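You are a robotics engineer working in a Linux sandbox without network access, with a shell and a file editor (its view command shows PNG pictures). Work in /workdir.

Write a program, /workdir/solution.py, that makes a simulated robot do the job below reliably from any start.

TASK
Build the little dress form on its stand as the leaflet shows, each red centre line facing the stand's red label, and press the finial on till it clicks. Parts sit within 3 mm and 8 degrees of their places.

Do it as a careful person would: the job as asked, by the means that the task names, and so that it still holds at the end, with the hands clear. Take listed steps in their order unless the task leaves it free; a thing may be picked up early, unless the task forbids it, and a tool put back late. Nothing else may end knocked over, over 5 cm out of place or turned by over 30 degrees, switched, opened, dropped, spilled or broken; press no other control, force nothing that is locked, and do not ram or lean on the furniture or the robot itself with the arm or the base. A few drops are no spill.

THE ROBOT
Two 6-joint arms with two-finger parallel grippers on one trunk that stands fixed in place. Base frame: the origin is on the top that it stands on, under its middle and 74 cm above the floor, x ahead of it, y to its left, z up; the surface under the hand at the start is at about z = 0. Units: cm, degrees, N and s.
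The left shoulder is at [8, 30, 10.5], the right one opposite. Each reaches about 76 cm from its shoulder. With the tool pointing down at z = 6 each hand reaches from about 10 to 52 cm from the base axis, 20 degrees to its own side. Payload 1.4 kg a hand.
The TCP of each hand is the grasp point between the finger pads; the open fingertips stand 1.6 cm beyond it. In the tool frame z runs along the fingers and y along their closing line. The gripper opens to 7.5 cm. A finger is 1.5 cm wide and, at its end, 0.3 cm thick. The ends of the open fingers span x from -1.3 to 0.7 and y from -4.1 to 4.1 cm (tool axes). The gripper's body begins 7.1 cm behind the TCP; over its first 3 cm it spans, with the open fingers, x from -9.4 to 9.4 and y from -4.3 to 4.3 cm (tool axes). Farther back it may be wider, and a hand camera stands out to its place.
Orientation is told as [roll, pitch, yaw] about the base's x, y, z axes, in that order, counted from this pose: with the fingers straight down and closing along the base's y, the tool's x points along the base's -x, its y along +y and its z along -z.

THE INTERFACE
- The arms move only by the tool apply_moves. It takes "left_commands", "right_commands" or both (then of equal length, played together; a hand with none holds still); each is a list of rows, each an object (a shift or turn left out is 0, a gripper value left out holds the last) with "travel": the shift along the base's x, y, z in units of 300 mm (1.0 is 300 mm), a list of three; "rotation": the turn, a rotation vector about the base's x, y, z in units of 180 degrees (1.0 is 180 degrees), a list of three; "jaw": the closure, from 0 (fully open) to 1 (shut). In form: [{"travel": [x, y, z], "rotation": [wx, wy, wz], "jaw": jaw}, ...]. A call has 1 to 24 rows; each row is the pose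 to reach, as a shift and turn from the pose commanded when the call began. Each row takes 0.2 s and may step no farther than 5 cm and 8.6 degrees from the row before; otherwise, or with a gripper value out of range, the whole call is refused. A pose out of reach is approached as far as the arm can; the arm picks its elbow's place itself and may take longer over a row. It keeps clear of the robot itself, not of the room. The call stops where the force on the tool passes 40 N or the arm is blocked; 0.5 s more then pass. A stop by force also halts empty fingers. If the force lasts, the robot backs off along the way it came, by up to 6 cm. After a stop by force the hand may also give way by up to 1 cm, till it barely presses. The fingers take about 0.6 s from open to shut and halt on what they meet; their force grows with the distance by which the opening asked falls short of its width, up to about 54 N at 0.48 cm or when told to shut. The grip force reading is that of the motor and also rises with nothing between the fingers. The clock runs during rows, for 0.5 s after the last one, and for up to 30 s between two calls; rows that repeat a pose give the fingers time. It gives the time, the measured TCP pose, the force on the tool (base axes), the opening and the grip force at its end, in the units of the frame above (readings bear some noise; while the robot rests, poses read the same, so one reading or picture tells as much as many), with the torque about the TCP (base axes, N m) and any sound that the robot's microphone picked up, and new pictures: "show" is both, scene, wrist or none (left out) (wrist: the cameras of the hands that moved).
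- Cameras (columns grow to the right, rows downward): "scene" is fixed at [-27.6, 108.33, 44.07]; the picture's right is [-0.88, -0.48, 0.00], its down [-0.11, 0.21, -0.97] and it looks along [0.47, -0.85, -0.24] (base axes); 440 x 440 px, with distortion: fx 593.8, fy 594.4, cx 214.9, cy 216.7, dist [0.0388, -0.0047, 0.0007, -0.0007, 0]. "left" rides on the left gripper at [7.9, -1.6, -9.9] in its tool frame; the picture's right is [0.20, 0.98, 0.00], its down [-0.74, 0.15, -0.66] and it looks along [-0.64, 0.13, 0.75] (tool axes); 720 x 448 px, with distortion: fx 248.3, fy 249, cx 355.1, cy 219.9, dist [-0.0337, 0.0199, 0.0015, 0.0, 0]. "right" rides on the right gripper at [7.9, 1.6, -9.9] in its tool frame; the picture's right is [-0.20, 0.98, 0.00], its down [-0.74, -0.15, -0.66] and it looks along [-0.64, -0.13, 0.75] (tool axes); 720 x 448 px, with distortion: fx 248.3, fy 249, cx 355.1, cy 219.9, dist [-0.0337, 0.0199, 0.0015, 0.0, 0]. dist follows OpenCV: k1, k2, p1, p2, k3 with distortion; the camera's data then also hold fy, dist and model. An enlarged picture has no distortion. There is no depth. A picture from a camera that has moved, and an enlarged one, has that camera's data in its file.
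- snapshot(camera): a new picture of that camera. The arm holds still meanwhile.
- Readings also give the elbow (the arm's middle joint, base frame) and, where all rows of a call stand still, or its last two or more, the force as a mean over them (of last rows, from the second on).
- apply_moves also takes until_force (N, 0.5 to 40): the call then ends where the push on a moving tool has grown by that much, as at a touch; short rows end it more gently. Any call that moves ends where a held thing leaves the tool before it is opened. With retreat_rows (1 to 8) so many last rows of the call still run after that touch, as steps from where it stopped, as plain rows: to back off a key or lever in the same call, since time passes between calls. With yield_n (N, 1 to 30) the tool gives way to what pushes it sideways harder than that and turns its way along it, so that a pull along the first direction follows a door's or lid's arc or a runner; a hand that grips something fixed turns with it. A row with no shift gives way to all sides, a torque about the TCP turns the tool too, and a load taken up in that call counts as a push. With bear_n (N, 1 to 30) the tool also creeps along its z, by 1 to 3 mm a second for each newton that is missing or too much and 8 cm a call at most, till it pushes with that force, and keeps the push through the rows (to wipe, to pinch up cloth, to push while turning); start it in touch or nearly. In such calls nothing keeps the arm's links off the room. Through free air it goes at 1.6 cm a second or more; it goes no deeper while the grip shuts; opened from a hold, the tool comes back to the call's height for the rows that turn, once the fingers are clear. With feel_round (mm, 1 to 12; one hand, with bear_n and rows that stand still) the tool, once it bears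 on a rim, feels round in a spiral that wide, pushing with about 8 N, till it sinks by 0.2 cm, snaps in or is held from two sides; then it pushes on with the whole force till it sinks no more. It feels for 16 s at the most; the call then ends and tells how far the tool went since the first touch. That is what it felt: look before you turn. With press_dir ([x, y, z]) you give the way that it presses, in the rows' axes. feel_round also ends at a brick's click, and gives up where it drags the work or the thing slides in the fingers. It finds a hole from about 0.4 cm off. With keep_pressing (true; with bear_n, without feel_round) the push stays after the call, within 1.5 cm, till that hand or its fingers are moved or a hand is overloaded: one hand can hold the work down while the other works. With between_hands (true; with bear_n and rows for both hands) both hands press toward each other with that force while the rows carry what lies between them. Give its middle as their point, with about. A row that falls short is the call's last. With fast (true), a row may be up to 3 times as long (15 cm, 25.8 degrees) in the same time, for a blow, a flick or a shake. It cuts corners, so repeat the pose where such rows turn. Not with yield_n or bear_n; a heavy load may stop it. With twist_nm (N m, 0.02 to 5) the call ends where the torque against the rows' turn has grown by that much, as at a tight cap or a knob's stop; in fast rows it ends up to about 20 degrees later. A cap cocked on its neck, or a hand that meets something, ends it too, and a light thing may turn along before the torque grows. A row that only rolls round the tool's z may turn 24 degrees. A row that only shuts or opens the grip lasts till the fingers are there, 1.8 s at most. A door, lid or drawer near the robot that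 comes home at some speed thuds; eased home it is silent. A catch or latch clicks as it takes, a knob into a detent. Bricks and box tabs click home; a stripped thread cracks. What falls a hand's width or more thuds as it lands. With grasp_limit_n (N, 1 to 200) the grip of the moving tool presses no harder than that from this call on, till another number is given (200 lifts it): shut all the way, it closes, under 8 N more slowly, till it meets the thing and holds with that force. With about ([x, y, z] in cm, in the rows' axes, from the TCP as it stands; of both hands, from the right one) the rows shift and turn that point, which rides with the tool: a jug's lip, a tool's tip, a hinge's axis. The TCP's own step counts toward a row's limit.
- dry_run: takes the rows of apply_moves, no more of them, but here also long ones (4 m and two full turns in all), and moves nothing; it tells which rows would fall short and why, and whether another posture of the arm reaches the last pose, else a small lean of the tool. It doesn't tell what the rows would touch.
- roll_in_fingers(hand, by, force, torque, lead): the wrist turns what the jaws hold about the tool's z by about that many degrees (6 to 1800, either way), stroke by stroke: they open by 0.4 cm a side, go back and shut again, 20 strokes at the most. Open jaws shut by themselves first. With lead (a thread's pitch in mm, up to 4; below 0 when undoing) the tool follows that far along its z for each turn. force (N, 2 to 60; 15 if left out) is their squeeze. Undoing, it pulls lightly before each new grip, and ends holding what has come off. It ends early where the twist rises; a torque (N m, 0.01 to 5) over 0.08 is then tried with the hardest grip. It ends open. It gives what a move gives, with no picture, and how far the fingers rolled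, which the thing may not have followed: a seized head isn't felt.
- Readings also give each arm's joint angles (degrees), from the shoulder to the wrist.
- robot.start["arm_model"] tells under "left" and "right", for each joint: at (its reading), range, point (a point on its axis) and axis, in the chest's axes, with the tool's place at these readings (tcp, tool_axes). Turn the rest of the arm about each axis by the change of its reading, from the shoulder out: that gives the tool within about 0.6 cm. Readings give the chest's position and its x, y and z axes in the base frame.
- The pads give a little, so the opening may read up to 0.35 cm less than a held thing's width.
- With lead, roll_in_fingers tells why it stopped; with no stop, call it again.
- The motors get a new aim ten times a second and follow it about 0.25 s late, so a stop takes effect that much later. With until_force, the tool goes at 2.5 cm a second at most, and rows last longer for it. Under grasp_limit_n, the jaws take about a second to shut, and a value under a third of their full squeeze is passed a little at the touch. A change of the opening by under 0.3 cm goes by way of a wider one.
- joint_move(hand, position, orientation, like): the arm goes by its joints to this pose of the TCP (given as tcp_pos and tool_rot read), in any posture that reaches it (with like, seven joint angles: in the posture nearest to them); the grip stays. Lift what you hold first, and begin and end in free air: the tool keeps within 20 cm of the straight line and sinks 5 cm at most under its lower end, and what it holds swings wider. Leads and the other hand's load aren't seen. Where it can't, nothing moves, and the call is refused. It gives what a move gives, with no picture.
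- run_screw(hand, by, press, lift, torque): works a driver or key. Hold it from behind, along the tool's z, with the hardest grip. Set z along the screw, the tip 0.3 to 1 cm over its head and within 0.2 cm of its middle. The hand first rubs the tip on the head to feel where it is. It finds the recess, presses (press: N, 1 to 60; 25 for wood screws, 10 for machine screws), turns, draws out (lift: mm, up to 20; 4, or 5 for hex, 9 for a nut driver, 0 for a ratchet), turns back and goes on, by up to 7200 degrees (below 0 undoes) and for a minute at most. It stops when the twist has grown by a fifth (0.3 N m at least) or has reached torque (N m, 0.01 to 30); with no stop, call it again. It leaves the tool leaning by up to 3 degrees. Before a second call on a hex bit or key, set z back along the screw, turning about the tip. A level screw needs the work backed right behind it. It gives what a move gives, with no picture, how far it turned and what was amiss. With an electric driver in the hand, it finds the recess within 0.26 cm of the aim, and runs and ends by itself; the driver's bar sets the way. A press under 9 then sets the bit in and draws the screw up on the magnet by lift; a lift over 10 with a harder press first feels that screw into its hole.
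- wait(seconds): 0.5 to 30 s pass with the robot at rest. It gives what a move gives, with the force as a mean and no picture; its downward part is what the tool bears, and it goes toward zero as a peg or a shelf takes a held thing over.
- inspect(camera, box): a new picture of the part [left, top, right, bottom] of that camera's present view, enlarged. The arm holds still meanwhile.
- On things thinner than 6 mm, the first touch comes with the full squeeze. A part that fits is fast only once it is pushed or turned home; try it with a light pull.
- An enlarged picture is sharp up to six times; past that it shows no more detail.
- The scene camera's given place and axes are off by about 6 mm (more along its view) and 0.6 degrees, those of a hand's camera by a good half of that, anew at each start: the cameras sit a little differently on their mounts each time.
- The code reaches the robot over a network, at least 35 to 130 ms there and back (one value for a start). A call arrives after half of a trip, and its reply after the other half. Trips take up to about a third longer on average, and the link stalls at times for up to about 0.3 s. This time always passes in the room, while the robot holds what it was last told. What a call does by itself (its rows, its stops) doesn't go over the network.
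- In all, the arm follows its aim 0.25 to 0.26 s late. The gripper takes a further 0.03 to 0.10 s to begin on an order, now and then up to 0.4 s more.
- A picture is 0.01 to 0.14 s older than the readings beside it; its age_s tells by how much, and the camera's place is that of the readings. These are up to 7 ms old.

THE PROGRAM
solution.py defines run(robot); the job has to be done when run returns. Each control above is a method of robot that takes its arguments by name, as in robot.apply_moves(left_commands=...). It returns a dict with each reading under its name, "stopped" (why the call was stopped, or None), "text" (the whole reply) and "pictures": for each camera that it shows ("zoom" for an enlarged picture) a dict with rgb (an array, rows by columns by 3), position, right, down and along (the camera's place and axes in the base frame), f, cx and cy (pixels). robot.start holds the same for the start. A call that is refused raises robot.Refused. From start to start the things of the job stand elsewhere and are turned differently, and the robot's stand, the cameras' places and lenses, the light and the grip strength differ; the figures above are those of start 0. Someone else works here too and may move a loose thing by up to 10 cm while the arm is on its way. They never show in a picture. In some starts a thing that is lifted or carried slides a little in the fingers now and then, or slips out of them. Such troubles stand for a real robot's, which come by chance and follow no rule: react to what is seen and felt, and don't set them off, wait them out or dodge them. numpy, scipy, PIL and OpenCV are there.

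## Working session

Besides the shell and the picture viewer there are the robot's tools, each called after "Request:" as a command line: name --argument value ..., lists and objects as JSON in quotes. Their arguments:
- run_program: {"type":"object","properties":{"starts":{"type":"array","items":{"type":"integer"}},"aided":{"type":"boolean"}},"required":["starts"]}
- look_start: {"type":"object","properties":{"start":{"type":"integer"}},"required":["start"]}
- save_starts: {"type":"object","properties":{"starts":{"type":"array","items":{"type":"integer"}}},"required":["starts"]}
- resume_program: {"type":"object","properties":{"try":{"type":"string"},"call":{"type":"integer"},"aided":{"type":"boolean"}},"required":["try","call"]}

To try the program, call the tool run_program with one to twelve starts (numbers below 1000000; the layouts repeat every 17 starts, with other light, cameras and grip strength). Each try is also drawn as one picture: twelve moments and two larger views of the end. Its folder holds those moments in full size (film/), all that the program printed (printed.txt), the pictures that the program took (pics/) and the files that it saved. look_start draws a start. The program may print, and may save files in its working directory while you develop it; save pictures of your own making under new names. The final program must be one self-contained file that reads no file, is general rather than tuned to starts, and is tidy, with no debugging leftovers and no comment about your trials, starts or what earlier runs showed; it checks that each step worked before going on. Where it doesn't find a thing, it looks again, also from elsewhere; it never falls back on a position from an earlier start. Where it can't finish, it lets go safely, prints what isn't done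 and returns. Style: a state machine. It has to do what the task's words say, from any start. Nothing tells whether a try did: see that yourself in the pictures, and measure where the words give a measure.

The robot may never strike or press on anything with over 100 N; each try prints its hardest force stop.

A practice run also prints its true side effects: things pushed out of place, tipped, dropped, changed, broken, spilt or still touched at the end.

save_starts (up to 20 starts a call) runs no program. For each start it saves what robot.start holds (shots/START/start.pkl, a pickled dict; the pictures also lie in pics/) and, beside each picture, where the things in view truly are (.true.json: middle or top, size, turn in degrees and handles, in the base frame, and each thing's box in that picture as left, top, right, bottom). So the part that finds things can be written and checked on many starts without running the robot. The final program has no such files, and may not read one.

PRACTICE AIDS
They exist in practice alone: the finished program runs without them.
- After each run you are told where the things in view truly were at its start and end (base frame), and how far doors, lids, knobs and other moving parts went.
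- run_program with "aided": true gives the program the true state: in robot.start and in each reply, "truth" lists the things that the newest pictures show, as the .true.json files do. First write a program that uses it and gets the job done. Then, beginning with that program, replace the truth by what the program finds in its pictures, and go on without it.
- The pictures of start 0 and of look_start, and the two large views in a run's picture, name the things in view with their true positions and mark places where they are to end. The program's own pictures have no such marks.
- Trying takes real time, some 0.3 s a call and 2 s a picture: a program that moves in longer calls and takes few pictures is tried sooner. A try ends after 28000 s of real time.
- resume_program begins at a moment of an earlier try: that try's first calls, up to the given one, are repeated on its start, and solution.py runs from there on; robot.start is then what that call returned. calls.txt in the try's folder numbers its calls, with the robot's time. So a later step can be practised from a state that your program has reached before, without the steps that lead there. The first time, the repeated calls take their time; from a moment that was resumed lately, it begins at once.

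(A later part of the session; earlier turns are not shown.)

View /tmp/srch.png

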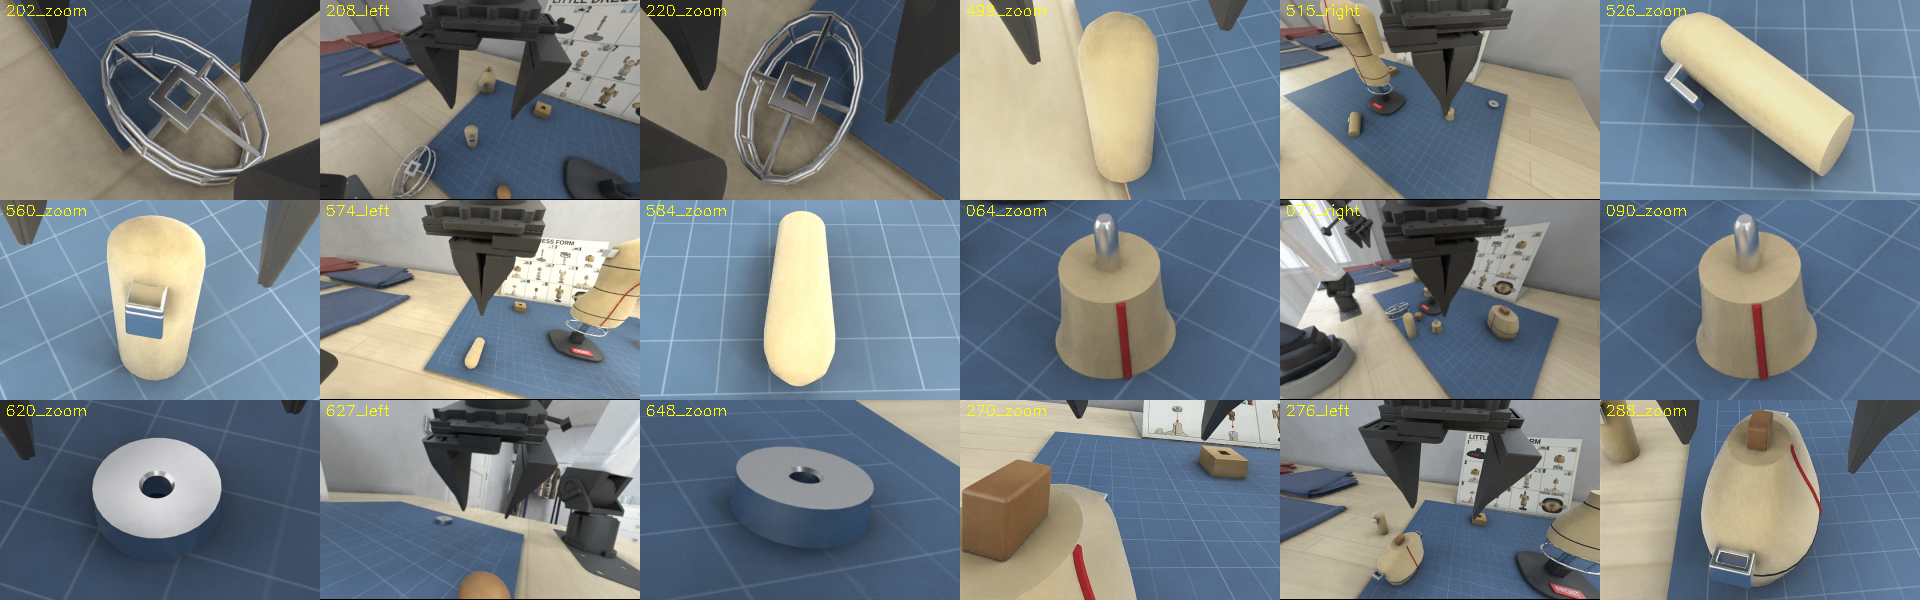

